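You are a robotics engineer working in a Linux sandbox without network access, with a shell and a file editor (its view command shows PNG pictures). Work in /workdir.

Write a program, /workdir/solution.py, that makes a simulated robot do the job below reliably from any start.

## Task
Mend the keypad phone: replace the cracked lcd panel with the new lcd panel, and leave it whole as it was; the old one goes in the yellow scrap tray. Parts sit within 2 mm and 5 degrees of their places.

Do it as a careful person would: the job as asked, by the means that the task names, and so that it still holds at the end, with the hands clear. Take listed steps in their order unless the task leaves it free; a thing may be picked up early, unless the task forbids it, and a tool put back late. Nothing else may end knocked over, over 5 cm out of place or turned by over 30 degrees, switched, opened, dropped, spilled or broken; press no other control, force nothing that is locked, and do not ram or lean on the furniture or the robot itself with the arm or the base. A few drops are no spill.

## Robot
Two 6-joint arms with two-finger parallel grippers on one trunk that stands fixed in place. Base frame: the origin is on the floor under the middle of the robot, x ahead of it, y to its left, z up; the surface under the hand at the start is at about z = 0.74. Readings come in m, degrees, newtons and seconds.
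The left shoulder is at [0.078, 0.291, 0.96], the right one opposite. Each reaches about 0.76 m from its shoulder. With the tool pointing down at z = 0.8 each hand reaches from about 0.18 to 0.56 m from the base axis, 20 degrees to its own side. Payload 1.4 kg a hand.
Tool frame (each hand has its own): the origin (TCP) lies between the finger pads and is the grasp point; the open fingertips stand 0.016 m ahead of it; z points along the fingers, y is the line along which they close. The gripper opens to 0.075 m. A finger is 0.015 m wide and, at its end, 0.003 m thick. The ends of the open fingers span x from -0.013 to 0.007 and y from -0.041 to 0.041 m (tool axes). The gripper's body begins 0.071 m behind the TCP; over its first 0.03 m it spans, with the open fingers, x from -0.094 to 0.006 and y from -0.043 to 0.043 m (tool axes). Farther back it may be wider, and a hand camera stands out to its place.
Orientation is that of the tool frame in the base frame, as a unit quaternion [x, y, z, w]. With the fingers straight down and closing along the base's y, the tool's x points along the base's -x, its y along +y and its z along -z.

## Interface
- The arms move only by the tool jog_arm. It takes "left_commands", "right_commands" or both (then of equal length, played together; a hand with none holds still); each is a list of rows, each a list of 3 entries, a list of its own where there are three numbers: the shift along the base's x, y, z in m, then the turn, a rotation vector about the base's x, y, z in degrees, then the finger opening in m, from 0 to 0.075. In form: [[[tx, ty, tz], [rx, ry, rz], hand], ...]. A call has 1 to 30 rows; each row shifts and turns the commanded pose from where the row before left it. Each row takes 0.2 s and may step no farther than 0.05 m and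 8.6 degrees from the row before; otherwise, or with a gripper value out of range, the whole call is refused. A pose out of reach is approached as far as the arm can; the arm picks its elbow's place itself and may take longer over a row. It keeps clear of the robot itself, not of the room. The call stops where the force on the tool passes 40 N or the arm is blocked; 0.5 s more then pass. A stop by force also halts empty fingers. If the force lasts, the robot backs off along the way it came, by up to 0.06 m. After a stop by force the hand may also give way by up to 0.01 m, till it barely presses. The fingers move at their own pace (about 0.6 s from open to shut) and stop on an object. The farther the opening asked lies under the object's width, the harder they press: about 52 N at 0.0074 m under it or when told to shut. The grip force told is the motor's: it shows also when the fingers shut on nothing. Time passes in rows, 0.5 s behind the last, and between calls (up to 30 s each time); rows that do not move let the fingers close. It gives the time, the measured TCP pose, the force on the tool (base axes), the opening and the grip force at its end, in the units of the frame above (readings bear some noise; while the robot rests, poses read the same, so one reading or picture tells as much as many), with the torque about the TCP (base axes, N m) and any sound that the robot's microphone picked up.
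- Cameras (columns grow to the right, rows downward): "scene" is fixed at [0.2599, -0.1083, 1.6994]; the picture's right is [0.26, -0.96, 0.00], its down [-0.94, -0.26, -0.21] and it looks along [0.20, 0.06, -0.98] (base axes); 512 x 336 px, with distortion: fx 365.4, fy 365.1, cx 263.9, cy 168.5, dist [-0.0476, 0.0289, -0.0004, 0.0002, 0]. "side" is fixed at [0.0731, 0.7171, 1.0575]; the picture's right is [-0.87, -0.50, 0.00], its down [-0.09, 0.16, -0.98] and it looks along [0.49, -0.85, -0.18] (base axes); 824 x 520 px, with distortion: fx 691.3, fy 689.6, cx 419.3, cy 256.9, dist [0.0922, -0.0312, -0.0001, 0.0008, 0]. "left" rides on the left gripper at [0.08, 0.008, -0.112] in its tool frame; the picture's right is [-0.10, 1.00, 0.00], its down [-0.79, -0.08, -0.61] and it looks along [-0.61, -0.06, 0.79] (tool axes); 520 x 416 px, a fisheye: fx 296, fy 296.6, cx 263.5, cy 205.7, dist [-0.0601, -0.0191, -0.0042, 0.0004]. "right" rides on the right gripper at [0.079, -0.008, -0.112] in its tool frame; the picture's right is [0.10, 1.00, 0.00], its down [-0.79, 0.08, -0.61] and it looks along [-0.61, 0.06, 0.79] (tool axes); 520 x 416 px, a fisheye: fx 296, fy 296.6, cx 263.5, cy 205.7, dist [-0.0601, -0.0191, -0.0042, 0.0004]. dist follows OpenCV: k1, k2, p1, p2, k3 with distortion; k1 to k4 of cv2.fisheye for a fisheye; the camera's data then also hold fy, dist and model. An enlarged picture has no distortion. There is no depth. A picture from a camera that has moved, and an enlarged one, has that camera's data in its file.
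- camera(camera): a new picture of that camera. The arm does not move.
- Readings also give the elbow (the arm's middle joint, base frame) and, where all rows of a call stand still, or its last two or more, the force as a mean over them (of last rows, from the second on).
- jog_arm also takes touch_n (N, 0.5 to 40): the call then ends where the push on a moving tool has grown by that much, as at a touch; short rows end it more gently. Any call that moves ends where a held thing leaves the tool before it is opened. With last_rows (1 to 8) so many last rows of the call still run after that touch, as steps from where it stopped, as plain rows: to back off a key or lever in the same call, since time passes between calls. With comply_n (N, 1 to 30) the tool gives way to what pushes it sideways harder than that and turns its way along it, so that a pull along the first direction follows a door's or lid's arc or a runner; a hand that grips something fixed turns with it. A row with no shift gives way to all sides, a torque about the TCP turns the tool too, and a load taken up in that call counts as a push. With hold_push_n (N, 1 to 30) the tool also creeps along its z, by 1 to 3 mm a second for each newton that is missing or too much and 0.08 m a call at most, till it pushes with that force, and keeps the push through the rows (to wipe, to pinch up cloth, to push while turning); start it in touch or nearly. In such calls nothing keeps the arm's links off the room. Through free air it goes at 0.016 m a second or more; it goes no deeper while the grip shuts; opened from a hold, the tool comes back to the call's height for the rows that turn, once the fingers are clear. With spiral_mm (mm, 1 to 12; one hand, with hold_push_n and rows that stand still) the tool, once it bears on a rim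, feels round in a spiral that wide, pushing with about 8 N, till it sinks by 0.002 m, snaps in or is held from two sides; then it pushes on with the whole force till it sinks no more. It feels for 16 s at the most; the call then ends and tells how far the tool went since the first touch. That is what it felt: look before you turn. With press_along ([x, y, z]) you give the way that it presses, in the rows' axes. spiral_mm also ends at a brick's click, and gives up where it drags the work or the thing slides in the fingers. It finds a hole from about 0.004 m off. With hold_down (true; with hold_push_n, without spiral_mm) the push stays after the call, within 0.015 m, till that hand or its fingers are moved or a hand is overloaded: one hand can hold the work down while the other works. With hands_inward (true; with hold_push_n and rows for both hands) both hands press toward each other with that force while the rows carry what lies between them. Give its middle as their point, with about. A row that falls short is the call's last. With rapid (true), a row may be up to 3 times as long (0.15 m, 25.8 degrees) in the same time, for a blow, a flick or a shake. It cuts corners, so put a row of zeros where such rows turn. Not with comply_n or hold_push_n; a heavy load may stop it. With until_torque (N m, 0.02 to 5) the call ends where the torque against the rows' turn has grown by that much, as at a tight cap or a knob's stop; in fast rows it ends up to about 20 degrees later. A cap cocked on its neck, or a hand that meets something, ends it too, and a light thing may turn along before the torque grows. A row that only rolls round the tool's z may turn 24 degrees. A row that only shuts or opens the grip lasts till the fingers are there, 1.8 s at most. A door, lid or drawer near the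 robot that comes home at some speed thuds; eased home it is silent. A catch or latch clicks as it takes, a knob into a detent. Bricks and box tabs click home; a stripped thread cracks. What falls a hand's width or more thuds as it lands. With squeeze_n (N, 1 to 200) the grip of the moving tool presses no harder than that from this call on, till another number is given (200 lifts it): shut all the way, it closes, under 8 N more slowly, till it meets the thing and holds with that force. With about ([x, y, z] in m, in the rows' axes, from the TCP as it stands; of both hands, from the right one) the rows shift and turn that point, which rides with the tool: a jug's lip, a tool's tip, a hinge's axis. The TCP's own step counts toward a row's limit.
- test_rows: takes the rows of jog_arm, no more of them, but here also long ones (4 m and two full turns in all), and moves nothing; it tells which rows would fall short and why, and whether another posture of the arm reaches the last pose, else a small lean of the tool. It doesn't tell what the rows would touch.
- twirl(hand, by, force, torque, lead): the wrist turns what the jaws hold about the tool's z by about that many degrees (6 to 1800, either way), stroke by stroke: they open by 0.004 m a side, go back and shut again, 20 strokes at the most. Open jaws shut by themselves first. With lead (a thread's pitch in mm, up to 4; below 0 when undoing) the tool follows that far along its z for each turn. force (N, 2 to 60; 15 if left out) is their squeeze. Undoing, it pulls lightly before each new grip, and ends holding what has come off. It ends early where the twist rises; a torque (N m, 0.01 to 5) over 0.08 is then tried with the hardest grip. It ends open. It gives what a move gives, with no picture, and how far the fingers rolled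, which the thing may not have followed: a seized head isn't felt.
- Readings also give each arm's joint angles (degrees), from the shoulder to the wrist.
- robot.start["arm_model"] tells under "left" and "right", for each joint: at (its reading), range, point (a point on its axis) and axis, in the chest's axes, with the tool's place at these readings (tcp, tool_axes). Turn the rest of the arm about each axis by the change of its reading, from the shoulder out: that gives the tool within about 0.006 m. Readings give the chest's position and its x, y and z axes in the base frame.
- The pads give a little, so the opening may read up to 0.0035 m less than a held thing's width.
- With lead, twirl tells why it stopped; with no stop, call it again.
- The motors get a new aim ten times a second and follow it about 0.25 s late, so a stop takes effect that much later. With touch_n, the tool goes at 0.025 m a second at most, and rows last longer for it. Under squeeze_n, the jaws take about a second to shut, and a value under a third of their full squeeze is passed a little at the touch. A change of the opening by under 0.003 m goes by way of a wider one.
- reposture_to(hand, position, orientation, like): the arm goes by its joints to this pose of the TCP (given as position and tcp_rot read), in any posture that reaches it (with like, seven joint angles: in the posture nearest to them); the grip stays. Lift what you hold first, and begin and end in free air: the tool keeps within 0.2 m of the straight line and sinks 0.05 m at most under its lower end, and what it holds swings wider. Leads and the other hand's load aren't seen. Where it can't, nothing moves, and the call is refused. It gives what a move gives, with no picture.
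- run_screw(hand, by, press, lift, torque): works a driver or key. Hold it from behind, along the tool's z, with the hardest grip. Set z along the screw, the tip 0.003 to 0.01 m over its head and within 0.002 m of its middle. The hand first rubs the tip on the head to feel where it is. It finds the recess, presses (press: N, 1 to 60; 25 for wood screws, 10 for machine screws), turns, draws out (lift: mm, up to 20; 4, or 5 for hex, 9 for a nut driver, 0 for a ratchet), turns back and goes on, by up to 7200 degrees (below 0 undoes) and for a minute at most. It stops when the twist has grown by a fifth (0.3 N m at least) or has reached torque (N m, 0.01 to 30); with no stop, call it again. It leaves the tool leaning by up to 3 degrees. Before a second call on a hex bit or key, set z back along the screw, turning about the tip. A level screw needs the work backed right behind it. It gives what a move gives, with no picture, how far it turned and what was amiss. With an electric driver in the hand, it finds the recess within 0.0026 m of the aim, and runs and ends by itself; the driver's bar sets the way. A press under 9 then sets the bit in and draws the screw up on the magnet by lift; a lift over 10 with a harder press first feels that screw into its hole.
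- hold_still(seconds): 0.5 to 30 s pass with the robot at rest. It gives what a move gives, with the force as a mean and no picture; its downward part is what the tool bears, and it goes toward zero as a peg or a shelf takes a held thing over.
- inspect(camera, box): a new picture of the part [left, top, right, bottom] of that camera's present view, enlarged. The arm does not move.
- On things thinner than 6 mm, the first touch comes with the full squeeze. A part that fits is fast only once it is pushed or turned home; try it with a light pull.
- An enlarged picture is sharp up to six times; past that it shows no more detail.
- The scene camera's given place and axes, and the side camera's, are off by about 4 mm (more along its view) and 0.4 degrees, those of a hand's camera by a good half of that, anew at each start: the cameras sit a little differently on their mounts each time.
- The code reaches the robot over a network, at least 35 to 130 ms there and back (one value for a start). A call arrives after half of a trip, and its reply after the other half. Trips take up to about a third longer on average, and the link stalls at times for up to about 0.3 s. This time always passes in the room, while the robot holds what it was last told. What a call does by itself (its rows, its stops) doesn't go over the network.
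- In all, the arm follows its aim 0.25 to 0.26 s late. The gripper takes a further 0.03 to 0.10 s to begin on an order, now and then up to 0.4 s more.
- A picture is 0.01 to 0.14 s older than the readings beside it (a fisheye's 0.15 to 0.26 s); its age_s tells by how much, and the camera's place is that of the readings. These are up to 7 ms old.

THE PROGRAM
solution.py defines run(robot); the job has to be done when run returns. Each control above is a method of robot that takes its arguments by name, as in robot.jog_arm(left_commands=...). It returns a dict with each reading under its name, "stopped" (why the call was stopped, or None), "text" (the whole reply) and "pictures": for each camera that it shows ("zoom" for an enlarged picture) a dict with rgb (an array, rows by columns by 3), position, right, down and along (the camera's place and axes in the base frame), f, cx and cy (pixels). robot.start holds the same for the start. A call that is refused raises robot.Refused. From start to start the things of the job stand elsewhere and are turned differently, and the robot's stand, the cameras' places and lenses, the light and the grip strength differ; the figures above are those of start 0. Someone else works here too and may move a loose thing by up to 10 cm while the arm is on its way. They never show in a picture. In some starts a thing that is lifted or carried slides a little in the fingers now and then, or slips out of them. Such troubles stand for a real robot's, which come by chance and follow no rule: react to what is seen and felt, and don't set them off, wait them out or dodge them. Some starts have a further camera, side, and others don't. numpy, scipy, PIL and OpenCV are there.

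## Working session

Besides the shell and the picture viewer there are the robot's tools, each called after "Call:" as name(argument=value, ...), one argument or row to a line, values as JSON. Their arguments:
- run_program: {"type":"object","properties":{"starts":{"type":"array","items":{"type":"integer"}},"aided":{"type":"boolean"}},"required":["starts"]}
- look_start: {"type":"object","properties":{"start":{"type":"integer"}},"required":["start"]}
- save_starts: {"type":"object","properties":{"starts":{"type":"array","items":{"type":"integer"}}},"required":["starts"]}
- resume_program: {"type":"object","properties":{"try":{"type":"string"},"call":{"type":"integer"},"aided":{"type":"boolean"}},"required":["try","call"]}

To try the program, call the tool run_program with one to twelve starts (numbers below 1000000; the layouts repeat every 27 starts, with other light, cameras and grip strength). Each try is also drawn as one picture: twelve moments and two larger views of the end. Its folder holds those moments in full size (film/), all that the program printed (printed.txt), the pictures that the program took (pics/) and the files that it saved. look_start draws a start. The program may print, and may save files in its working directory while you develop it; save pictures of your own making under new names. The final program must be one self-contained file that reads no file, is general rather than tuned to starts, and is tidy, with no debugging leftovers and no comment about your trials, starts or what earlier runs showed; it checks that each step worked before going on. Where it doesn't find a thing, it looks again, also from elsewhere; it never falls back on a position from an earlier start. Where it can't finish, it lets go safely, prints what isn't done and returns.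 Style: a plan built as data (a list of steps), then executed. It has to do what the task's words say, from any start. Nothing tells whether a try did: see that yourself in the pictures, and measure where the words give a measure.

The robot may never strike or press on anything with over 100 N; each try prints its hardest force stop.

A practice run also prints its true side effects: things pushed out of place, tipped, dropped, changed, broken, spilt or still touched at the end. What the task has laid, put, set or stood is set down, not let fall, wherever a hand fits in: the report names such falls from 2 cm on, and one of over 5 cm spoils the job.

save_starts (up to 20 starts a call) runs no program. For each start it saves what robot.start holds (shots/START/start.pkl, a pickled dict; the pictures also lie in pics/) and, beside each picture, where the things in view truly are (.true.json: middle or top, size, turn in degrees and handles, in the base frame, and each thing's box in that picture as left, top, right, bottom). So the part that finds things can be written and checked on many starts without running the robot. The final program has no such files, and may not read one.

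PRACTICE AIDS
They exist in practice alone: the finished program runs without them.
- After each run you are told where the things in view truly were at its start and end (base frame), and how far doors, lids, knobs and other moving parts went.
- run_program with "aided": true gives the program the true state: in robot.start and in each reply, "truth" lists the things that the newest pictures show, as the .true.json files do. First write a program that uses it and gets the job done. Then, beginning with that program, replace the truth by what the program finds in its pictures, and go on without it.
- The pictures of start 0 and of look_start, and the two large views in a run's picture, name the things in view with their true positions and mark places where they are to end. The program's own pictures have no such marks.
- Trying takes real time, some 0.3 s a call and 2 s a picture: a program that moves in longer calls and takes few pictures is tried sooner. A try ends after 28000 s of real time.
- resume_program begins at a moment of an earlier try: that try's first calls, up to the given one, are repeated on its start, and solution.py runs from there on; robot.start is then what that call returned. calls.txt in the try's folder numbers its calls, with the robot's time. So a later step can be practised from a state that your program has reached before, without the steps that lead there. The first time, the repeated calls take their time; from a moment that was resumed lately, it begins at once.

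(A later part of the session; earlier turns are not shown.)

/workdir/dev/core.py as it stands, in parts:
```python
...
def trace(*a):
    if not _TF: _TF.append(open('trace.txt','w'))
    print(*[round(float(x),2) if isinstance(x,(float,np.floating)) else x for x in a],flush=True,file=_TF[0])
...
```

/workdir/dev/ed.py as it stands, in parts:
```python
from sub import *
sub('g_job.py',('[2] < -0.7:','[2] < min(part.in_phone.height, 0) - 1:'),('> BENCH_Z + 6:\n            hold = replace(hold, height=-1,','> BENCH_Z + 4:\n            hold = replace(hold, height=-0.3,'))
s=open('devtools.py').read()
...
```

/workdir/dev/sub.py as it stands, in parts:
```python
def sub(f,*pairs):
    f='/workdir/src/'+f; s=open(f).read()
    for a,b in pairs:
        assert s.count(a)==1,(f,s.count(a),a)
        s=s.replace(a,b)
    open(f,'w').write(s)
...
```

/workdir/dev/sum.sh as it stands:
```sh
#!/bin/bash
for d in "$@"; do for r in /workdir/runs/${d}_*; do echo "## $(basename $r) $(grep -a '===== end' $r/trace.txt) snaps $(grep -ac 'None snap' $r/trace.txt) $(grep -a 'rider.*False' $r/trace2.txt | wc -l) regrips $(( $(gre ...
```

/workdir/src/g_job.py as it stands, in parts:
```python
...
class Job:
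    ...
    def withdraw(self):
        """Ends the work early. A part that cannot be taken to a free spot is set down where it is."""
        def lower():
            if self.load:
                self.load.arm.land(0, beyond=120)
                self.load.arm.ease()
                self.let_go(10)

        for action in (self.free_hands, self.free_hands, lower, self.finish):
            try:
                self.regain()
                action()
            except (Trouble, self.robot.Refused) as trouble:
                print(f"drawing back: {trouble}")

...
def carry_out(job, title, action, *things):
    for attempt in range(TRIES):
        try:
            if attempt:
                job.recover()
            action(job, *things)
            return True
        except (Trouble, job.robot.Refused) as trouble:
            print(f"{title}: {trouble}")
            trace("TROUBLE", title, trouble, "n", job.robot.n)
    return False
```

```bash
cd /workdir && python3 - <<'E'
import sys; sys.path.insert(0,'dev')
from sub import sub, between
sub('g_job.py',
('''        except (Trouble, job.robot.Refused) as trouble:
            print(f"{title}: {trouble}")
            trace("TROUBLE", title, trouble, "n", job.robot.n)''','''        except Exception as trouble:
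            print(f"{title}: {trouble}")
            trace("TROUBLE" if isinstance(trouble, Trouble) else "CRASH " + __import__("traceback").format_exc(), title, trouble, "n", job.robot.n)'''),
('''            except (Trouble, self.robot.Refused) as trouble:''','''            except Exception as trouble:'''))
E
cat build.py; cat dev/lint.py | head -40; ./mk.sh dev/ehead.py dev/all.py; cp -r src v/src_068
```

```text
import glob,re,ast,sys
s=''.join(open(f).read() for f in sorted(glob.glob('/workdir/src/*.py')))
s=''.join(l for l in s.splitlines(True) if not re.match(r'\s*(trace2?|snap)\(',l))
s=re.sub(r'\n{4,}','\n\n\n',s).rstrip('\n')+'\n'
ast.parse(s); open(sys.argv[1] if len(sys.argv)>1 else '/workdir/solution.py','w').write(s); print(len(s.splitlines()),'lines')
import ast,sys,collections
s=open(sys.argv[1] if len(sys.argv)>1 else '/workdir/solution.py').read(); t=ast.parse(s)
names=collections.Counter(n.id for n in ast.walk(t) if isinstance(n,ast.Name) and isinstance(n.ctx,ast.Load))
attrs=collections.Counter(n.attr for n in ast.walk(t) if isinstance(n,ast.Attribute) and isinstance(n.ctx,ast.Load))
for n in t.body:
    if isinstance(n,(ast.Import,ast.ImportFrom)):
        for a in n.names:
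            if not names[a.asname or a.name]: print('unused import',a.name)
    if isinstance(n,(ast.FunctionDef,ast.ClassDef)) and not names[n.name]: print('unused',n.name)
    if isinstance(n,ast.Assign):
        for x in ast.walk(n):
            if isinstance(x,ast.Name) and isinstance(x.ctx,ast.Store) and not names[x.id]: print('unused',x.id)
    if isinstance(n,ast.ClassDef):
        for m in n.body:
            if isinstance(m,ast.FunctionDef) and not m.name.startswith('__') and not attrs[m.name]: print('unused method',n.name,m.name)
for n in ast.walk(t):
    if isinstance(n,ast.Attribute) and isinstance(n.ctx,ast.Store) and not attrs[n.attr]: print('unused attr',n.attr,n.lineno)
    if isinstance(n,ast.FunctionDef):
        st={x.id for x in ast.walk(n) if isinstance(x,ast.Name) and isinstance(x.ctx,ast.Store)}|{a.arg for a in n.args.args}
        ld={x.id for x in ast.walk(n) if isinstance(x,ast.Name) and isinstance(x.ctx,ast.Load)}
        for u in st-ld-{'_','self'}: print('unused local',n.name,u)
import builtins
defined={x.id for x in ast.walk(t) if isinstance(x,ast.Name) and isinstance(x.ctx,ast.Store)}|{x.name for x in ast.walk(t) if isinstance(x,(ast.FunctionDef,ast.ClassDef))}|{x.arg for x in ast.walk(t) if isinstance(x,ast.arg)}|{(a.asname or a.name) for x in ast.walk(t) if isinstance(x,(ast.Import,ast.ImportFrom)) for a in x.names}|{x.name for x in ast.walk(t) if isinstance(x,ast.ExceptHandler)}
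for k in names:
    if k not in defined and not hasattr(builtins,k): print('undefined',k)
print('longest line',max(map(len,s.splitlines())))
```

Call:
run_program(
  starts=[64,65,66,67,68,69,70,71,72,73,74,75],
)

```text
start 64: the program ran to its end; ended at 448 s after 308 calls; force stops 0; side effects: none; picture: runs/068_start64/film.png
truly, at the start (base frame, m): new lcd panel middle [0.397, -0.042, 0.742], turned -91.0 degrees; front housing middle [0.53, 0.042, 0.768], turned -90.0 degrees; rear housing middle [0.53, 0.042, 0.772], turned -90.0 degrees; red back cover middle [0.53, 0.042, 0.777], turned -90.0 degrees; scrap tray top [0.606, -0.113, 0.744], turned -152.0 degrees; purple cell middle [0.455, -0.283, 0.772], turned 98.0 degrees; purple cell middle [0.455, -0.333, 0.772], turned 145.0 degrees; purple cell middle [0.505, -0.283, 0.772], turned -90.0 degrees; purple cell middle [0.505, -0.333, 0.772], turned -43.0 degrees; purple cell middle [0.455, -0.383, 0.772], turned -168.0 degrees; purple cell middle [0.505, -0.383, 0.772], turned 4.0 degrees; yellow scrap tray middle [0.606, -0.113, 0.752], turned -152.0 degrees; purple cell middle [0.455, -0.433, 0.772], turned -121.0 degrees; purple cell middle [0.505, -0.433, 0.772], turned 51.0 degrees; blue control board middle [0.59, -0.358, 0.755], turned -92.0 degrees
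truly, at the end (base frame, m): new lcd panel middle [0.53, 0.018, 0.767], turned -90.0 degrees; front housing middle [0.53, 0.042, 0.768], turned -90.0 degrees; rear housing middle [0.53, 0.042, 0.772], turned -90.0 degrees; red back cover middle [0.53, 0.042, 0.777], turned -90.0 degrees; cracked lcd panel middle [0.593, -0.118, 0.746], turned -161.0 degrees; scrap tray top [0.606, -0.113, 0.744], turned -152.0 degrees; purple cell middle [0.455, -0.433, 0.772], turned -121.0 degrees; purple cell middle [0.455, -0.383, 0.772], turned -168.0 degrees; purple cell middle [0.455, -0.333, 0.772], turned 145.0 degrees; purple cell middle [0.505, -0.433, 0.772], turned 51.0 degrees; purple cell middle [0.455, -0.283, 0.772], turned 98.0 degrees; purple cell middle [0.505, -0.383, 0.772], turned 4.0 degrees; purple cell middle [0.505, -0.333, 0.772], turned -43.0 degrees; power bank base middle [0.515, -0.553, 0.794], turned -90.0 degrees; purple cell middle [0.505, -0.283, 0.772], turned -90.0 degrees

start 65: the program ran to its end; ended at 469 s after 344 calls; force stops 0; side effects: none; picture: runs/068_start65/film.png
truly, at the start (base frame, m): new lcd panel middle [0.595, -0.139, 0.742], turned -88.0 degrees; front housing middle [0.53, 0.043, 0.768], turned -90.0 degrees; rear housing middle [0.53, 0.043, 0.772], turned -90.0 degrees; red back cover middle [0.53, 0.043, 0.777], turned -90.0 degrees; scrap tray top [0.42, 0.016, 0.744], turned -28.0 degrees; yellow scrap tray middle [0.42, 0.016, 0.752], turned -28.0 degrees; purple cell middle [0.455, -0.283, 0.772], turned 98.0 degrees; purple cell middle [0.505, -0.282, 0.772], turned -90.0 degrees; purple cell middle [0.455, -0.333, 0.772], turned 145.0 degrees; purple cell middle [0.505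, -0.333, 0.772], turned -43.0 degrees; purple cell middle [0.455, -0.382, 0.772], turned -168.0 degrees
truly, at the end (base frame, m): new lcd panel middle [0.53, 0.018, 0.767], turned -90.0 degrees; front housing middle [0.53, 0.043, 0.768], turned -90.0 degrees; rear housing middle [0.53, 0.043, 0.772], turned -90.0 degrees; red back cover middle [0.53, 0.043, 0.777], turned -90.0 degrees; cracked lcd panel middle [0.41, 0.023, 0.746], turned 141.0 degrees; scrap tray top [0.42, 0.016, 0.744], turned -28.0 degrees; purple cell middle [0.455, -0.433, 0.772], turned -121.0 degrees; purple cell middle [0.455, -0.382, 0.772], turned -168.0 degrees; purple cell middle [0.455, -0.333, 0.772], turned 145.0 degrees; purple cell middle [0.505, -0.433, 0.772], turned 51.0 degrees; purple cell middle [0.455, -0.283, 0.772], turned 98.0 degrees; purple cell middle [0.505, -0.382, 0.772], turned 4.0 degrees; purple cell middle [0.505, -0.333, 0.772], turned -43.0 degrees; power bank base middle [0.515, -0.553, 0.794], turned -90.0 degrees; purple cell middle [0.505, -0.282, 0.772], turned -90.0 degrees

start 66: the program ran to its end; ended at 418 s after 299 calls; force stops 0; side effects: none; picture: runs/068_start66/film.png
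truly, at the start (base frame, m): new lcd panel middle [0.47, -0.089, 0.742], turned -102.0 degrees; front housing middle [0.53, 0.143, 0.768], turned -90.0 degrees; rear housing middle [0.53, 0.143, 0.772], turned -90.0 degrees; red back cover middle [0.53, 0.143, 0.777], turned -90.0 degrees; scrap tray top [0.604, -0.053, 0.744], turned -97.0 degrees; purple cell middle [0.455, -0.183, 0.772], turned 98.0 degrees; purple cell middle [0.455, -0.233, 0.772], turned 145.0 degrees; purple cell middle [0.505, -0.182, 0.772], turned -90.0 degrees; purple cell middle [0.455, -0.282, 0.772], turned -168.0 degrees; purple cell middle [0.505, -0.233, 0.772], turned -43.0 degrees; purple cell middle [0.505, -0.282, 0.772], turned 4.0 degrees; purple cell middle [0.455, -0.333, 0.772], turned -121.0 degrees; yellow scrap tray middle [0.604, -0.053, 0.752], turned -97.0 degrees; purple cell middle [0.505, -0.333, 0.772], turned 51.0 degrees; blue control board middle [0.59, -0.257, 0.755], turned -92.0 degrees
truly, at the end (base frame, m): new lcd panel middle [0.53, 0.118, 0.767], turned -90.0 degrees; front housing middle [0.53, 0.143, 0.768], turned -90.0 degrees; rear housing middle [0.53, 0.143, 0.772], turned -90.0 degrees; red back cover middle [0.53, 0.143, 0.777], turned -90.0 degrees; cracked lcd panel middle [0.598, -0.06, 0.746], turned -156.0 degrees; scrap tray top [0.604, -0.053, 0.744], turned -97.0 degrees; purple cell middle [0.455, -0.333, 0.772], turned -121.0 degrees; purple cell middle [0.455, -0.282, 0.772], turned -168.0 degrees; power bank base middle [0.515, -0.453, 0.794], turned -90.0 degrees; purple cell middle [0.505, -0.333, 0.772], turned 51.0 degrees; purple cell middle [0.455, -0.233, 0.772], turned 145.0 degrees; purple cell middle [0.505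, -0.282, 0.772], turned 4.0 degrees; purple cell middle [0.455, -0.183, 0.772], turned 98.0 degrees; purple cell middle [0.505, -0.233, 0.772], turned -43.0 degrees

start 67: the program ran to its end; ended at 470 s after 321 calls; force stops 1, the hardest at 40 N; side effects: none; picture: runs/068_start67/film.png
truly, at the start (base frame, m): new lcd panel middle [0.506, -0.023, 0.742], turned -77.0 degrees; front housing middle [0.53, 0.142, 0.768], turned -90.0 degrees; rear housing middle [0.53, 0.142, 0.772], turned -90.0 degrees; red back cover middle [0.53, 0.142, 0.777], turned -90.0 degrees; scrap tray top [0.624, -0.035, 0.744], turned -63.0 degrees; purple cell middle [0.455, -0.183, 0.772], turned 98.0 degrees; purple cell middle [0.455, -0.233, 0.772], turned 145.0 degrees; purple cell middle [0.505, -0.183, 0.772], turned -90.0 degrees; purple cell middle [0.505, -0.233, 0.772], turned -43.0 degrees; purple cell middle [0.455, -0.283, 0.772], turned -168.0 degrees; purple cell middle [0.505, -0.283, 0.772], turned 4.0 degrees; purple cell middle [0.455, -0.333, 0.772], turned -121.0 degrees; yellow scrap tray middle [0.624, -0.035, 0.752], turned -63.0 degrees; purple cell middle [0.505, -0.333, 0.772], turned 51.0 degrees; blue control board middle [0.59, -0.258, 0.755], turned -92.0 degrees
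truly, at the end (base frame, m): new lcd panel middle [0.53, 0.118, 0.767], turned -90.0 degrees; front housing middle [0.53, 0.142, 0.768], turned -90.0 degrees; rear housing middle [0.53, 0.142, 0.772], turned -90.0 degrees; red back cover middle [0.53, 0.142, 0.777], turned -90.0 degrees; cracked lcd panel middle [0.62, -0.039, 0.746], turned 116.0 degrees; scrap tray top [0.624, -0.035, 0.744], turned -63.0 degrees; purple cell middle [0.455, -0.333, 0.772], turned -121.0 degrees; purple cell middle [0.455, -0.283, 0.772], turned -168.0 degrees; power bank base middle [0.515, -0.453, 0.794], turned -90.0 degrees; purple cell middle [0.505, -0.333, 0.772], turned 51.0 degrees; purple cell middle [0.455, -0.233, 0.772], turned 145.0 degrees; purple cell middle [0.505, -0.283, 0.772], turned 4.0 degrees; purple cell middle [0.455, -0.183, 0.772], turned 98.0 degrees; purple cell middle [0.505, -0.233, 0.772], turned -43.0 degrees
fit the new panel: the left arm was stopped: stopped in row 2 (left hand): the force on the tool passed its limit at 40 N (the readings are from after the stop); the commanded pose is now the measured one

start 68: the program ran to its end; ended at 517 s after 387 calls; force stops 0; side effects: none; picture: runs/068_start68/film.png
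truly, at the start (base frame, m): new lcd panel middle [0.448, -0.047, 0.742], turned -57.0 degrees; front housing middle [0.53, 0.042, 0.768], turned -90.0 degrees; rear housing middle [0.53, 0.042, 0.772], turned -90.0 degrees; red back cover middle [0.53, 0.042, 0.777], turned -90.0 degrees; scrap tray top [0.575, -0.107, 0.744], turned -96.0 degrees; purple cell middle [0.455, -0.283, 0.772], turned 98.0 degrees; purple cell middle [0.455, -0.333, 0.772], turned 145.0 degrees; purple cell middle [0.505, -0.283, 0.772], turned -90.0 degrees; purple cell middle [0.505, -0.333, 0.772], turned -43.0 degrees; purple cell middle [0.455, -0.383, 0.772], turned -168.0 degrees; yellow scrap tray middle [0.575, -0.107, 0.752], turned -96.0 degrees; purple cell middle [0.505, -0.383, 0.772], turned 4.0 degrees; purple cell middle [0.455, -0.433, 0.772], turned -121.0 degrees; purple cell middle [0.505, -0.433, 0.772], turned 51.0 degrees; blue control board middle [0.59, -0.358, 0.755], turned -92.0 degrees
truly, at the end (base frame, m): new lcd panel middle [0.53, 0.018, 0.767], turned -90.0 degrees; front housing middle [0.53, 0.042, 0.768], turned -90.0 degrees; rear housing middle [0.53, 0.042, 0.772], turned -90.0 degrees; red back cover middle [0.53, 0.042, 0.777], turned -90.0 degrees; cracked lcd panel middle [0.57, -0.114, 0.746], turned -159.0 degrees; scrap tray top [0.575, -0.107, 0.744], turned -96.0 degrees; purple cell middle [0.455, -0.433, 0.772], turned -121.0 degrees; purple cell middle [0.455, -0.383, 0.772], turned -168.0 degrees; purple cell middle [0.455, -0.333, 0.772], turned 145.0 degrees; purple cell middle [0.505, -0.433, 0.772], turned 51.0 degrees; purple cell middle [0.455, -0.283, 0.772], turned 98.0 degrees; purple cell middle [0.505, -0.383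, 0.772], turned 4.0 degrees; purple cell middle [0.505, -0.333, 0.772], turned -43.0 degrees; power bank base middle [0.515, -0.553, 0.794], turned -90.0 degrees; purple cell middle [0.505, -0.283, 0.772], turned -90.0 degrees

start 69: the program ran to its end; ended at 390 s after 292 calls; force stops 0; side effects: none; picture: runs/068_start69/film.png
truly, at the start (base frame, m): new lcd panel middle [0.442, 0.072, 0.742], turned -106.0 degrees; front housing middle [0.53, 0.142, 0.768], turned -90.0 degrees; rear housing middle [0.53, 0.142, 0.772], turned -90.0 degrees; red back cover middle [0.53, 0.142, 0.777], turned -90.0 degrees; scrap tray top [0.646, 0.013, 0.744], turned -92.0 degrees; purple cell middle [0.455, -0.183, 0.772], turned 98.0 degrees; purple cell middle [0.455, -0.233, 0.772], turned 145.0 degrees; purple cell middle [0.505, -0.183, 0.772], turned -90.0 degrees; purple cell middle [0.455, -0.283, 0.772], turned -168.0 degrees; purple cell middle [0.505, -0.233, 0.772], turned -43.0 degrees; purple cell middle [0.505, -0.283, 0.772], turned 4.0 degrees; purple cell middle [0.455, -0.333, 0.772], turned -121.0 degrees; yellow scrap tray middle [0.646, 0.013, 0.752], turned -92.0 degrees; purple cell middle [0.505, -0.333, 0.772], turned 51.0 degrees; blue control board middle [0.59, -0.258, 0.755], turned -92.0 degrees
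truly, at the end (base frame, m): new lcd panel middle [0.53, 0.118, 0.767], turned -90.0 degrees; front housing middle [0.53, 0.142, 0.768], turned -90.0 degrees; rear housing middle [0.53, 0.142, 0.772], turned -90.0 degrees; red back cover middle [0.53, 0.142, 0.777], turned -90.0 degrees; cracked lcd panel middle [0.649, 0.014, 0.746], turned 154.0 degrees; scrap tray top [0.646, 0.013, 0.744], turned -92.0 degrees; purple cell middle [0.455, -0.333, 0.772], turned -121.0 degrees; purple cell middle [0.455, -0.283, 0.772], turned -168.0 degrees; power bank base middle [0.515, -0.453, 0.794], turned -90.0 degrees; purple cell middle [0.505, -0.333, 0.772], turned 51.0 degrees; purple cell middle [0.455, -0.233, 0.772], turned 145.0 degrees; purple cell middle [0.505, -0.283, 0.772], turned 4.0 degrees; purple cell middle [0.455, -0.183, 0.772], turned 98.0 degrees; purple cell middle [0.505, -0.233, 0.772], turned -43.0 degrees

start 70: the program ran to its end; ended at 477 s after 345 calls; force stops 0; side effects: none; picture: runs/068_start70/film.png
truly, at the start (base frame, m): new lcd panel middle [0.43, -0.149, 0.742], turned -105.0 degrees; front housing middle [0.53, 0.042, 0.768], turned -90.0 degrees; rear housing middle [0.53, 0.042, 0.772], turned -90.0 degrees; red back cover middle [0.53, 0.042, 0.777], turned -90.0 degrees; scrap tray top [0.571, -0.118, 0.744], turned -65.0 degrees; purple cell middle [0.455, -0.283, 0.772], turned 98.0 degrees; purple cell middle [0.455, -0.333, 0.772], turned 145.0 degrees; purple cell middle [0.505, -0.283, 0.772], turned -90.0 degrees; purple cell middle [0.505, -0.333, 0.772], turned -43.0 degrees; yellow scrap tray middle [0.571, -0.118, 0.752], turned -65.0 degrees; purple cell middle [0.455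, -0.383, 0.772], turned -168.0 degrees; purple cell middle [0.505, -0.383, 0.772], turned 4.0 degrees; purple cell middle [0.455, -0.433, 0.772], turned -121.0 degrees; purple cell middle [0.505, -0.433, 0.772], turned 51.0 degrees; blue control board middle [0.59, -0.358, 0.755], turned -92.0 degrees
truly, at the end (base frame, m): new lcd panel middle [0.53, 0.018, 0.767], turned -90.0 degrees; front housing middle [0.53, 0.042, 0.768], turned -90.0 degrees; rear housing middle [0.53, 0.042, 0.772], turned -90.0 degrees; red back cover middle [0.53, 0.042, 0.777], turned -90.0 degrees; cracked lcd panel middle [0.567, -0.119, 0.746], turned -161.0 degrees; scrap tray top [0.571, -0.118, 0.744], turned -65.0 degrees; purple cell middle [0.455, -0.433, 0.772], turned -121.0 degrees; purple cell middle [0.455, -0.383, 0.772], turned -168.0 degrees; purple cell middle [0.455, -0.333, 0.772], turned 145.0 degrees; purple cell middle [0.505, -0.433, 0.772], turned 51.0 degrees; purple cell middle [0.455, -0.283, 0.772], turned 98.0 degrees; purple cell middle [0.505, -0.383, 0.772], turned 4.0 degrees; purple cell middle [0.505, -0.333, 0.772], turned -43.0 degrees; power bank base middle [0.515, -0.553, 0.794], turned -90.0 degrees; purple cell middle [0.505, -0.283, 0.772], turned -90.0 degrees

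start 71: the program ran to its end; ended at 471 s after 319 calls; force stops 0; side effects: none; picture: runs/068_start71/film.png
truly, at the start (base frame, m): new lcd panel middle [0.437, -0.04, 0.742], turned -60.0 degrees; front housing middle [0.53, 0.042, 0.768], turned -90.0 degrees; rear housing middle [0.53, 0.042, 0.772], turned -90.0 degrees; red back cover middle [0.53, 0.042, 0.777], turned -90.0 degrees; scrap tray top [0.612, -0.168, 0.744], turned -79.0 degrees; purple cell middle [0.455, -0.283, 0.772], turned 98.0 degrees; purple cell middle [0.455, -0.333, 0.772], turned 145.0 degrees; purple cell middle [0.505, -0.283, 0.772], turned -90.0 degrees; purple cell middle [0.505, -0.333, 0.772], turned -43.0 degrees; purple cell middle [0.455, -0.383, 0.772], turned -168.0 degrees; yellow scrap tray middle [0.612, -0.168, 0.752], turned -79.0 degrees
truly, at the end (base frame, m): new lcd panel middle [0.53, 0.018, 0.767], turned -90.0 degrees; front housing middle [0.53, 0.042, 0.768], turned -90.0 degrees; rear housing middle [0.53, 0.042, 0.772], turned -90.0 degrees; red back cover middle [0.53, 0.042, 0.777], turned -90.0 degrees; cracked lcd panel middle [0.607, -0.171, 0.746], turned -167.0 degrees; scrap tray top [0.612, -0.168, 0.744], turned -79.0 degrees; purple cell middle [0.455, -0.433, 0.772], turned -121.0 degrees; purple cell middle [0.455, -0.383, 0.772], turned -168.0 degrees; purple cell middle [0.455, -0.333, 0.772], turned 145.0 degrees; purple cell middle [0.505, -0.433, 0.772], turned 51.0 degrees; purple cell middle [0.455, -0.283, 0.772], turned 98.0 degrees; purple cell middle [0.505, -0.383, 0.772], turned 4.0 degrees; purple cell middle [0.505, -0.333, 0.772], turned -43.0 degrees; power bank base middle [0.515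, -0.553, 0.794], turned -90.0 degrees; purple cell middle [0.505, -0.283, 0.772], turned -90.0 degrees

start 72: the program ran to its end; ended at 591 s after 463 calls; force stops 0; side effects: none; picture: runs/068_start72/film.png
truly, at the start (base frame, m): new lcd panel middle [0.609, -0.138, 0.742], turned -80.0 degrees; front housing middle [0.53, 0.042, 0.768], turned -90.0 degrees; rear housing middle [0.53, 0.042, 0.772], turned -90.0 degrees; red back cover middle [0.53, 0.042, 0.777], turned -90.0 degrees; scrap tray top [0.369, 0.008, 0.744], turned 17.0 degrees; yellow scrap tray middle [0.369, 0.008, 0.752], turned 17.0 degrees; purple cell middle [0.455, -0.283, 0.772], turned 98.0 degrees; purple cell middle [0.505, -0.283, 0.772], turned -90.0 degrees; purple cell middle [0.455, -0.333, 0.772], turned 145.0 degrees; purple cell middle [0.505, -0.333, 0.772], turned -43.0 degrees; purple cell middle [0.455, -0.383, 0.772], turned -168.0 degrees; purple cell middle [0.505, -0.383, 0.772], turned 4.0 degrees; purple cell middle [0.455, -0.433, 0.772], turned -121.0 degrees; purple cell middle [0.505, -0.433, 0.772], turned 51.0 degrees; blue control board middle [0.59, -0.358, 0.755], turned -92.0 degrees
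truly, at the end (base frame, m): new lcd panel middle [0.53, 0.019, 0.767], turned -90.0 degrees; front housing middle [0.53, 0.042, 0.768], turned -90.0 degrees; rear housing middle [0.53, 0.042, 0.772], turned -90.0 degrees; red back cover middle [0.53, 0.042, 0.777], turned -90.0 degrees; cracked lcd panel middle [0.362, 0.009, 0.746], turned 136.0 degrees; scrap tray top [0.369, 0.008, 0.744], turned 18.0 degrees; purple cell middle [0.455, -0.433, 0.772], turned -121.0 degrees; purple cell middle [0.455, -0.383, 0.772], turned -168.0 degrees; purple cell middle [0.455, -0.333, 0.772], turned 145.0 degrees; purple cell middle [0.505, -0.433, 0.772], turned 51.0 degrees; purple cell middle [0.455, -0.283, 0.772], turned 98.0 degrees; purple cell middle [0.505, -0.383, 0.772], turned 4.0 degrees; purple cell middle [0.505, -0.333, 0.772], turned -43.0 degrees; power bank base middle [0.515, -0.553, 0.794], turned -90.0 degrees; purple cell middle [0.505, -0.283, 0.772], turned -90.0 degrees
fit the new panel: the new panel does not go into its seat

start 73: the program ran to its end; ended at 406 s after 307 calls; force stops 0; side effects: none; picture: runs/068_start73/film.png
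truly, at the start (base frame, m): new lcd panel middle [0.41, -0.064, 0.742], turned -101.0 degrees; front housing middle [0.53, 0.042, 0.768], turned -90.0 degrees; rear housing middle [0.53, 0.042, 0.772], turned -90.0 degrees; red back cover middle [0.53, 0.042, 0.777], turned -90.0 degrees; scrap tray top [0.595, -0.143, 0.744], turned -108.0 degrees; purple cell middle [0.455, -0.283, 0.772], turned 98.0 degrees; purple cell middle [0.455, -0.333, 0.772], turned 145.0 degrees; purple cell middle [0.505, -0.283, 0.772], turned -90.0 degrees; purple cell middle [0.505, -0.333, 0.772], turned -43.0 degrees; purple cell middle [0.455, -0.383, 0.772], turned -168.0 degrees; yellow scrap tray middle [0.595, -0.143, 0.752], turned -108.0 degrees; purple cell middle [0.505, -0.383, 0.772], turned 4.0 degrees; purple cell middle [0.455, -0.433, 0.772], turned -121.0 degrees; purple cell middle [0.505, -0.433, 0.772], turned 51.0 degrees; blue control board middle [0.59, -0.358, 0.755], turned -92.0 degrees
truly, at the end (base frame, m): new lcd panel middle [0.53, 0.018, 0.767], turned -90.0 degrees; front housing middle [0.53, 0.042, 0.768], turned -90.0 degrees; rear housing middle [0.53, 0.042, 0.772], turned -90.0 degrees; red back cover middle [0.53, 0.042, 0.777], turned -90.0 degrees; cracked lcd panel middle [0.588, -0.149, 0.746], turned -164.0 degrees; scrap tray top [0.595, -0.143, 0.744], turned -108.0 degrees; purple cell middle [0.455, -0.433, 0.772], turned -121.0 degrees; purple cell middle [0.455, -0.383, 0.772], turned -168.0 degrees; purple cell middle [0.455, -0.333, 0.772], turned 145.0 degrees; purple cell middle [0.505, -0.433, 0.772], turned 51.0 degrees; purple cell middle [0.455, -0.283, 0.772], turned 98.0 degrees; purple cell middle [0.505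, -0.383, 0.772], turned 4.0 degrees; purple cell middle [0.505, -0.333, 0.772], turned -43.0 degrees; power bank base middle [0.515, -0.553, 0.794], turned -90.0 degrees; purple cell middle [0.505, -0.283, 0.772], turned -90.0 degrees

start 74: the program ran to its end; ended at 531 s after 408 calls; force stops 0; side effects: none; picture: runs/068_start74/film.png
truly, at the start (base frame, m): new lcd panel middle [0.42, -0.043, 0.742], turned -91.0 degrees; front housing middle [0.53, 0.042, 0.768], turned -90.0 degrees; rear housing middle [0.53, 0.042, 0.772], turned -90.0 degrees; red back cover middle [0.53, 0.042, 0.777], turned -90.0 degrees; scrap tray top [0.575, -0.122, 0.744], turned 118.0 degrees; purple cell middle [0.455, -0.283, 0.772], turned 98.0 degrees; purple cell middle [0.455, -0.333, 0.772], turned 145.0 degrees; purple cell middle [0.505, -0.283, 0.772], turned -90.0 degrees; purple cell middle [0.505, -0.333, 0.772], turned -43.0 degrees; purple cell middle [0.455, -0.383, 0.772], turned -168.0 degrees; purple cell middle [0.505, -0.383, 0.772], turned 4.0 degrees; yellow scrap tray middle [0.575, -0.122, 0.752], turned 118.0 degrees; purple cell middle [0.455, -0.433, 0.772], turned -121.0 degrees; purple cell middle [0.505, -0.433, 0.772], turned 51.0 degrees; blue control board middle [0.59, -0.358, 0.755], turned -92.0 degrees; grey top plate middle [0.68, -0.358, 0.752], turned -88.0 degrees
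truly, at the end (base frame, m): new lcd panel middle [0.53, 0.018, 0.767], turned -90.0 degrees; front housing middle [0.53, 0.042, 0.768], turned -90.0 degrees; rear housing middle [0.53, 0.042, 0.772], turned -90.0 degrees; red back cover middle [0.53, 0.042, 0.777], turned -90.0 degrees; cracked lcd panel middle [0.573, -0.122, 0.746], turned -161.0 degrees; scrap tray top [0.575, -0.122, 0.744], turned 118.0 degrees; purple cell middle [0.455, -0.433, 0.772], turned -121.0 degrees; purple cell middle [0.455, -0.383, 0.772], turned -168.0 degrees; purple cell middle [0.455, -0.333, 0.772], turned 145.0 degrees; purple cell middle [0.505, -0.433, 0.772], turned 51.0 degrees; purple cell middle [0.455, -0.283, 0.772], turned 98.0 degrees; purple cell middle [0.505, -0.383, 0.772], turned 4.0 degrees; purple cell middle [0.505, -0.333, 0.772], turned -43.0 degrees; power bank base middle [0.515, -0.553, 0.794], turned -90.0 degrees; purple cell middle [0.505, -0.283, 0.772], turned -90.0 degrees

start 75: the program ran to its end; ended at 535 s after 370 calls; force stops 0; side effects: none; picture: runs/068_start75/film.png
truly, at the start (base frame, m): new lcd panel middle [0.585, -0.036, 0.742], turned -111.0 degrees; front housing middle [0.53, 0.092, 0.768], turned -90.0 degrees; rear housing middle [0.53, 0.092, 0.772], turned -90.0 degrees; red back cover middle [0.53, 0.092, 0.777], turned -90.0 degrees; scrap tray top [0.391, 0.053, 0.744], turned 24.0 degrees; yellow scrap tray middle [0.391, 0.053, 0.752], turned 24.0 degrees; purple cell middle [0.455, -0.233, 0.772], turned 98.0 degrees; purple cell middle [0.455, -0.283, 0.772], turned 145.0 degrees; purple cell middle [0.505, -0.233, 0.772], turned -90.0 degrees; purple cell middle [0.455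, -0.333, 0.772], turned -168.0 degrees; purple cell middle [0.505, -0.283, 0.772], turned -43.0 degrees; purple cell middle [0.505, -0.333, 0.772], turned 4.0 degrees; purple cell middle [0.455, -0.383, 0.772], turned -121.0 degrees
truly, at the end (base frame, m): new lcd panel middle [0.53, 0.068, 0.767], turned -90.0 degrees; front housing middle [0.53, 0.092, 0.768], turned -90.0 degrees; rear housing middle [0.53, 0.092, 0.772], turned -90.0 degrees; red back cover middle [0.53, 0.092, 0.777], turned -90.0 degrees; cracked lcd panel middle [0.385, 0.055, 0.746], turned 143.0 degrees; scrap tray top [0.391, 0.053, 0.744], turned 24.0 degrees; purple cell middle [0.455, -0.383, 0.772], turned -121.0 degrees; purple cell middle [0.455, -0.333, 0.772], turned -168.0 degrees; purple cell middle [0.455, -0.283, 0.772], turned 145.0 degrees; purple cell middle [0.505, -0.383, 0.772], turned 51.0 degrees; power bank base middle [0.515, -0.503, 0.794], turned -90.0 degrees; purple cell middle [0.505, -0.333, 0.772], turned 4.0 degrees; purple cell middle [0.455, -0.233, 0.772], turned 98.0 degrees; purple cell middle [0.505, -0.283, 0.772], turned -43.0 degrees; purple cell middle [0.505, -0.233, 0.772], turned -90.0 degrees
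fit the new panel: the new panel is not where it was
```

```bash
cd /workdir; dev/sum.sh 068; for d in runs/068_*; do echo $d $(grep -ao 'None \(snap\|pop\)[a-z ,]*' $d/trace.txt | tr '\n' ';' | sed 's/None //g'); done
```

```text
## 068_start64 ===== end n 308 snaps 2 0 regrips 0
## 068_start65 ===== end n 344 snaps 2 0 regrips 0
## 068_start66 ===== end n 299 snaps 2 0 regrips 0
## 068_start67 ===== end n 321 snaps 2 0 regrips -1
TROUBLE fit the new panel the left arm was stopped: stopped in row 2 (left hand): the force on the tool passed its limit at 40 N (the readings are from after the stop); t
## 068_start68 ===== end n 387 snaps 3 0 regrips 1
## 068_start69 ===== end n 292 snaps 2 0 regrips 0
## 068_start70 ===== end n 345 snaps 2 0 regrips 0
## 068_start71 ===== end n 319 snaps 2 0 regrips 0
## 068_start72 ===== end n 463 snaps 2 0 regrips 0
TROUBLE fit the new panel the new panel does not go into its seat n 276
## 068_start73 ===== end n 307 snaps 2 0 regrips 0
## 068_start74 ===== end n 408 snaps 3 0 regrips 0
## 068_start75 ===== end n 370 snaps 2 0 regrips -1
TROUBLE fit the new panel the new panel is not where it was n 159
runs/068_start64 pop;pop;snap;snap;
runs/068_start65 pop;pop;snap;snap;
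runs/068_start66 pop;pop;snap;snap;
runs/068_start67 pop;pop;snap;snap;
runs/068_start68 pop;pop;snap;snap, pop;snap;
runs/068_start69 pop;pop;snap;snap;
runs/068_start70 pop;pop;snap;snap;
runs/068_start71 pop;pop;snap;snap;
runs/068_start72 pop;pop;snap;snap;
runs/068_start73 pop;pop;snap;snap;
runs/068_start74 pop;pop;snap;snap;pop;snap;
runs/068_start75 pop;pop;snap;snap;
```

```bash
cd /workdir; sed -n '/fit the new panel n/,/put the board back/p' runs/068_start67/trace.txt | cut -c1-210 | head -50
```

```text
===== fit the new panel n 142
direct -17.92 left (270, 17)
relay 1.5 2.0 [350.00   0.00 740.00] -90.0 left (180, -25) left (270, 5)
PICK new panel left (180, -25) n 142
  see new panel 0.99 109 moved [ 0.03 -0.90  5.33 -1.06 -0.10  0.22] at [502.47 -19.83 745.33] tilt 1.06 seat 
  see new panel 0.99 109 moved [-1.31 -1.76 -0.18 -0.04 -0.05 -0.19] at [501.17 -21.59 745.15] tilt 1.11 seat 
  [call 148] stopped in row 2 (left hand): the force on the tool passed its limit at 40 N (the readings are from after the stop); the commanded pose is now the measured one None
TROUBLE fit the new panel the left arm was stopped: stopped in row 2 (left hand): the force on the tool passed its limit at 40 N (the readings are from after the stop); the commanded pose is now the measured on
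  see new panel 1.0 112 moved [ 5.46  3.56 -4.34  0.85  0.53 -0.37] at [506.62 -18.03 740.81] tilt 0.45 seat 
TIDY new panel [ -19.27 -163.99    0.81] [-0.20  0.41 13.08] right (180, -15) crowding 0 n 155
PICK new panel right (180, -15) n 155
  see new panel 0.99 109 moved [-2.74  3.13  0.59  0.36  0.08  0.39] at [503.88 -14.90 741.40] tilt 0.48 seat 
  see new panel 0.99 109 moved [-0.32 -1.17 -0.18 -0.10 -0.04 -0.16] at [503.56 -16.06 741.22] tilt 0.43 seat 
  lined [-0.17  0.67 -0.96  0.08  0.10 -0.05] n 163
  see new panel 0.99 109 moved [ 0.29 -0.60 -0.05  0.00 -0.00 -0.07] at [503.85 -16.66 741.17] tilt 0.42 seat 
   land 6 6 z 741.33 ahead [ 0.04  3.08  0.29 -0.18 -0.03  0.00] lag 1.45 push 1.81 F [-6.1, -3.2, 5.2]
  see new panel 0.99 109 moved [ 0.11 -0.50 -1.04 -0.12  0.06 -0.09] at [503.96 -17.16 740.13] tilt 0.5 seat 
  landed [ 0.09 -0.04 -0.25  0.15  0.12  0.04] turned [-0.12  0.06 -0.09] n 166
  grip 45.0 n 168 [ 0.06 -0.00  0.33 -0.06  0.06 -0.08]
  load new panel 0.95 87 w 45.0 moved [ 0.06  0.01  0.04  0.12 -0.03  0.21] held [  0.09   0.00   1.16  11.84 -11.81 -89.57]
SET DOWN new panel [350.00   0.00 740.00] n 170
  load new panel 0.93 86 w 45.0 moved [ 0.05  0.04 -0.07 -0.23 -0.12 -0.19] held [  0.02   0.01   1.24  12.11 -11.65 -89.43]
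   land 7.17 7.17 z 741.86 ahead [-0.10  2.26 -0.01 -0.02 -0.09 -0.01] lag 1.29 push 0.85 F [-1.1, -1.3, 4.1]
direct -66.92 left (270, 9)
relay 2.0 2.0 [350.00   0.00 740.00] -90.0 right (270, 0) left (270, 5)
PICK new panel right (270, 0) n 178
  see new panel 0.96 108 moved [ 0.67 -1.53  1.21 -0.04  0.43  0.26] at [350.86  -1.49 741.21] tilt 0.43 seat 
  see new panel 1.0 112 moved [ 0.20 -0.03  0.31  0.04  0.03 -0.10] at [351.06  -1.52 741.52] tilt 0.46 seat 
   land 6 6 z 741.0 ahead [ 0.04  2.56  0.05 -0.04 -0.05 -0.01] lag 1.39 push 1.4 F [-2.5, -2.6, 4.6]
  see new panel 0.99 111 moved [ 0.12 -0.46 -0.58 -0.06 -0.01 -0.07] at [351.18  -1.97 740.93] tilt 0.46 seat 
  landed [ 0.33 -0.39  0.06  0.54  0.02  0.09] turned [-0.06 -0.01 -0.07] n 186
  grip 34.0 n 188 [-0.71 -1.27  0.20  0.15 -0.17 -0.20]
  load new panel 1.0 90 w 34.0 moved [ 0.12 -0.09  0.30 -0.35  0.37  0.03] held [-0.01  0.48 -0.25 -0.01  0.04  0.06]
SET DOWN new panel [350.00   0.00 740.00] n 190
  load new panel 1.0 90 w 34.0 moved [-0.03 -0.00  0.01  0.06 -0.01 -0.04] held [-0.02  0.51 -0.26 -0.02 -0.02  0.10]
   land 8.72 8.72 z 740.73 ahead [-0.03  2.47  0.04 -0.15 -0.09 -0.01] lag 1.48 push 0.86 F [-3.0, -3.0, 3.6]
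PICK new panel left (270, 5) n 198
  see new panel 1.0 112 moved [-2.18  1.55  4.70 -0.72  0.05  0.26] at [348.25   1.92 744.70] tilt 0.72 seat 
  see new panel 1.0 112 moved [-0.10 -1.02 -0.09  0.06 -0.05 -0.04] at [348.15   0.90 744.61] tilt 0.66 seat 
  lined [ 0.55  0.31  0.70 -0.19  0.14  0.03] n 207
  see new panel 1.0 112 moved [-0.11 -0.41 -0.22 -0.07 -0.08 -0.06] at [348.04   0.49 744.39] tilt 0.73 seat 
  grip 34.2 n 210 [-0.59 -0.32 -0.93  0.12  0.02 -0.13]
  load new panel 0.98 90 w 34.2 moved [ 0.03  0.09  0.27 -0.09  0.06 -0.05] held [ 0.09  0.70  0.78 -4.88 -0.03  0.15]
FIT new panel n 212
  load new panel 0.97 89 w 34.2 moved [-0.01  0.02 -0.02  0.02 -0.13 -0.04] held [ 0.10  0.67  0.81 -4.90  0.10  0.19]
  sync left 0.95 165 [-0.69 -1.08 -1.30  0.12 -0.04 -0.24]
  seat [ 5.32 -3.23 24.33 -0.26 -1.78 -0.54]
  lined [ 0.38 -0.05 -0.81  0.05 -0.11  0.03] n 220
  sync left 0.99 136 [-0.26  0.50  0.05 -0.04  0.11  0.14]
  seat [ 2.56  2.21  4.25  2.05 -2.38  0.17]
```

```bash
cd /workdir && sed -n '/^FIT new panel/,/put the board back/p' runs/068_start72/trace.txt | cut -c1-190 | head -120
```

```text
FIT new panel n 177
  load new panel 1.0 90 w 34.4 moved [-0.02 -0.13  0.28 -0.28 -0.07 -0.03] held [ 0.07  0.47  0.02 -5.12 -0.04  0.00]
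  sync left 0.94 142 [-2.33 -0.44 -2.96  0.20  0.20 -0.24]
  seat [-2.00  0.34 15.75 -0.02  0.16 -0.59]
  lined [-0.05  0.77  0.78  0.27  0.24 -0.01] n 187
  sync left 0.94 135 [ 0.71 -0.44  1.27 -0.06 -0.18 -0.03]
  seat [ 4.12  0.78  7.11  2.34 -2.40 -0.04]
  lined [ 0.08  0.08 -0.30  0.46  0.26 -0.12] n 190
  sync left 0.98 128 [-0.03 -0.02 -0.01  0.01 -0.00  0.11]
  seat [ 2.75  1.27  4.73  2.43 -2.04 -0.02]
   land 3 3 z 766.62 ahead [-0.02  3.08 -0.27  0.12 -0.00 -0.07] lag 2.25 push 0.75 F [0.8, -0.3, 4.9]
  load new panel 0.98 88 w 34.4 moved [ 0.01  0.06  0.07 -1.47 -0.25 -0.14] held [ 0.07  0.41 -0.04 -3.64  0.21  0.11]
  sync left 0.97 108 [-0.08 -0.71  0.79 -0.30  0.04 -0.04]
  home? [ 0.41 -0.30  1.04  0.73 -0.31  1.27  0.40 -0.55  2.03  0.72 -0.55  2.26]
  load new panel 1.0 90 w 34.4 moved [ 0.01 -0.07  0.06 -0.23 -0.44 -0.05] held [ 0.05  0.48 -0.10 -3.42  0.65  0.16]
  sync left 0.99 142 [-0.30 -0.47 -0.35 -0.00  0.11 -0.09]
  seat [-0.09 -0.10 11.60  0.27 -1.96 -0.48]
  lined [-1.32  2.11  3.00  0.09  0.11 -0.09] n 205
  sync left 0.97 146 [ 0.54  1.01  0.52  0.02 -0.16  0.10]
  seat [ 5.21  0.99  8.64  2.28 -2.56  0.01]
  lined [ 0.03  0.58 -0.30  0.32 -0.11  0.05] n 211
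  sync left 0.94 125 [-0.29 -0.23 -0.09  0.01 -0.02 -0.04]
  seat [ 2.98  1.01  4.66  2.05 -2.18  0.01]
   land 3 3 z 766.8 ahead [-0.04  3.47 -1.00  0.66 -0.00 -0.01] lag 2.25 push 0.76 F [1.6, 0.4, 3.8]
  load new panel 0.97 87 w 34.4 moved [-0.01  0.04  0.08 -1.33  0.22 -0.08] held [ 0.06  0.44 -0.17 -2.08  0.43  0.20]
  sync left 0.96 108 [-0.18 -0.89  0.65 -0.27  0.04 -0.09]
  home? [ 1.54 -0.35  1.38  1.70 -0.35  1.46  1.53 -0.47  2.34  1.68 -0.47  2.41]
  load new panel 1.0 90 w 34.4 moved [-0.03 -0.09  0.11 -0.21 -0.18  0.00] held [ 0.08  0.53 -0.27 -1.88  0.61  0.20]
  sync left 0.95 130 [ 0.09 -0.76 -0.41 -0.02  0.05 -0.01]
  seat [ 1.93 -0.67 10.40  0.04 -1.69 -0.19]
  lined [ 1.68 -1.18 -2.80 -0.28 -0.12 -0.13] n 226
  sync left 0.95 129 [0.31 0.57 0.16 0.03 0.06 0.12]
  seat [ 1.87  3.46  2.37  2.07 -2.71 -0.00]
  lined [ 0.01 -0.03 -0.95 -0.29 -0.02 -0.02] n 232
  sync left 0.96 133 [-0.79  0.43  0.32 -0.05  0.01  0.00]
  seat [ 1.88  1.65  4.41  2.09 -2.77 -0.00]
  lined [-0.05  0.39  0.51 -0.51 -0.43  0.08] n 236
  sync left 0.96 145 [ 0.74 -0.07 -0.21  0.07 -0.07 -0.06]
  seat [ 3.76  1.08  5.35  1.79 -3.06  0.03]
  lined [ 0.11 -0.62 -1.52 -0.31 -0.22  0.12] n 244
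  sync left 0.96 128 [ 0.22  0.22 -0.10 -0.07  0.04  0.03]
  seat [ 2.31  1.54  3.40  1.87 -2.76  0.16]
  lined [ 0.12  0.11 -0.40 -0.50 -0.29 -0.04] n 251
  sync left 0.94 133 [-0.52 -0.31  0.28  0.07 -0.03 -0.01]
  seat [ 2.26  1.02  4.91  1.95 -3.02 -0.04]
   land 3 3 z 766.43 ahead [-0.05  2.17  1.55 -0.96 -0.01 -0.00] lag 2.25 push 0.76 F [-5.9, 4.0, 4.1]
   land 3 7 z 766.31 ahead [-0.05  2.95  0.81 -0.47  0.00 -0.00] lag 2.25 push 0.76 F [-0.1, 0.6, 5.8]
  load new panel 0.93 84 w 34.4 moved [-0.01  0.07  0.13 -1.32  0.18 -0.08] held [ 0.09  0.46 -0.39 -0.55  0.43  0.23]
  sync left 0.94 114 [-0.22  0.03 -0.54 -0.18  0.11 -0.01]
  home? [ 1.04 -0.35  1.01  1.22 -0.35  1.12  1.02 -0.49  2.35  1.19 -0.49  2.46]
  load new panel 0.99 89 w 34.4 moved [ 0.02 -0.13  0.04 -0.31 -0.32 -0.07] held [ 0.06  0.60 -0.43 -0.24  0.75  0.29]
  sync left 0.97 145 [ 0.40 -0.76 -0.16 -0.08  0.01 -0.02]
  seat [ 1.31 -0.63 11.47  0.01 -2.31 -0.25]
  lined [-0.34  1.28  0.76 -0.13 -0.04 -0.00] n 267
  sync left 0.92 147 [-0.01  0.22  0.43  0.07 -0.02 -0.02]
  seat [ 3.74  1.16  6.23  2.17 -2.67 -0.01]
  lined [ 0.12  0.00  0.23  0.14  0.06 -0.03] n 270
  sync left 0.91 134 [-0.11  0.08 -0.34 -0.00  0.02  0.01]
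  seat [ 2.37  1.47  4.90  2.20 -2.35 -0.00]
   land 3 3 z 766.1 ahead [ 0.01  3.63 -1.51  1.08  0.11  0.00] lag 2.25 push 0.75 F [2.6, -1.3, 8.9]
  load new panel 0.94 85 w 34.4 moved [ 0.02  0.10  0.14 -1.28 -0.42  0.03] held [ 0.04  0.50 -0.56  1.03  1.16  0.21]
  sync left 0.84 114 [-1.05  0.91 -3.57  0.27  0.76  0.02]
  home? [ 1.47 -0.44  1.32  1.53 -0.44  1.71  1.45 -0.50  2.50  1.51 -0.50  2.90]
TROUBLE fit the new panel the new panel does not go into its seat n 276
SET DOWN new panel [450.00  90.00 740.00] n 279
  load new panel 0.99 89 w 34.4 moved [ 0.02 -0.02 -0.09  0.24 -0.11  0.05] held [ 0.03  0.48 -0.46  1.08  0.90  0.18]
   land 9.21 9.21 z 739.32 ahead [ 0.03  2.72 -0.13  0.06 -0.01 -0.10] lag 1.76 push 0.92 F [0.5, -0.3, 5.8]
  see new panel 0.94 105 moved [ 0.40  1.45  0.37  0.12 -0.37  0.08] at [450.13  91.26 740.37] tilt 0.39 seat 
TIDY new panel [-82.26  45.45   0.37] [   0.47   -0.07 -126.48] left (270, 5) crowding 0 n 291
direct 0.42 left (270, 5)
PICK new panel left (270, 5) n 291
  see new panel 0.95 106 moved [-0.23  0.26 -0.03  0.01  0.23 -0.03] at [449.90  91.52 740.34] tilt 0.19 seat 
  see new panel 0.96 107 moved [ 0.41  0.09 -0.28  0.13 -0.08  0.20] at [450.31  91.61 740.07] tilt 0.33 seat 
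   land 6 6 z 739.87 ahead [-0.00  2.82  0.28 -0.29  0.02  0.07] lag 1.44 push 1.52 F [-4.7, 3.5, 5.1]
  see new panel 0.97 109 moved [-0.52  0.26 -0.70  0.08  0.17 -0.09] at [449.79  91.88 739.37] tilt 0.34 seat 
  landed [-1.39  0.47 -0.10 -0.12  0.16 -0.13] turned [ 0.08  0.17 -0.09] n 307
  grip 33.8 n 309 [ 1.42 -0.52  0.05  0.09 -0.14  0.13]
  load new panel 0.97 87 w 33.8 moved [ 0.03  0.08  0.19 -0.11 -0.03 -0.01] held [ 0.07 -1.37  0.31 -4.92 -0.05 -0.11]
FIT new panel n 311
  load new panel 0.98 88 w 33.8 moved [ 0.00 -0.14  0.23 -0.24 -0.36 -0.09] held [ 0.07 -1.23  0.08 -4.69  0.31 -0.01]
  sync left 0.96 150 [-0.74 -0.95  0.33 -0.01 -0.04 -0.22]
  seat [-1.16 -1.75 21.47 -0.12 -0.55 -1.01]
  lined [ 0.40  0.71  3.26 -0.60 -0.14  0.06] n 321
  sync left 0.98 131 [-0.76  1.37 -1.94  0.06  0.24  0.14]
  seat [ 2.50  3.14  6.36  2.08 -2.84  0.24]
  lined [-0.06  0.22 -0.23 -0.57 -0.30 -0.01] n 327
  sync left 0.98 130 [ 1.70  0.26  1.56 -0.12 -0.24  0.07]
  seat [ 4.58  1.41  6.36  1.74 -3.29  0.11]
  lined [ 0.03 -0.58  0.74 -0.35 -0.17  0.11] n 329
  sync left 0.98 126 [ 0.24  0.43  0.31 -0.06  0.04  0.12]
  seat [ 2.29  1.71  6.06  1.92 -2.79  0.25]
   land 3 3 z 767.17 ahead [ 0.05  2.48  0.11 -0.07  0.10 -0.03] lag 1.93 push 0.76 F [-4.0, 1.3, 3.7]
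  load new panel 0.93 84 w 33.8 moved [-0.02  0.07  0.04 -1.00  0.10 -0.14] held [ 0.09 -1.30  0.02 -3.69  0.20  0.10]
  sync left 0.99 109 [-0.81 -1.42  0.18 -0.23  0.13 -0.15]
  home? [-0.23 -0.26  0.03 -0.25 -0.26  0.29 -0.24 -0.25  1.06 -0.27 -0.25  1.32]
  sync left 0.91 184 [-0.74 -1.43 -0.30  0.17  0.04 -0.21]
  see new panel 0.99 111 moved [ 0.10  0.18  0.59  0.08 -0.13  0.03] at [532.62  22.27 766.04] tilt 0.15 seat [ 0.10  0.18  0.59  0.08 -0.13  0.03]
  home? [0.11 0.17 0.52 0.09 0.17 0.58 0.11 0.19 0.60 0.09 0.19 0.66]
===== put the board back n 338
```

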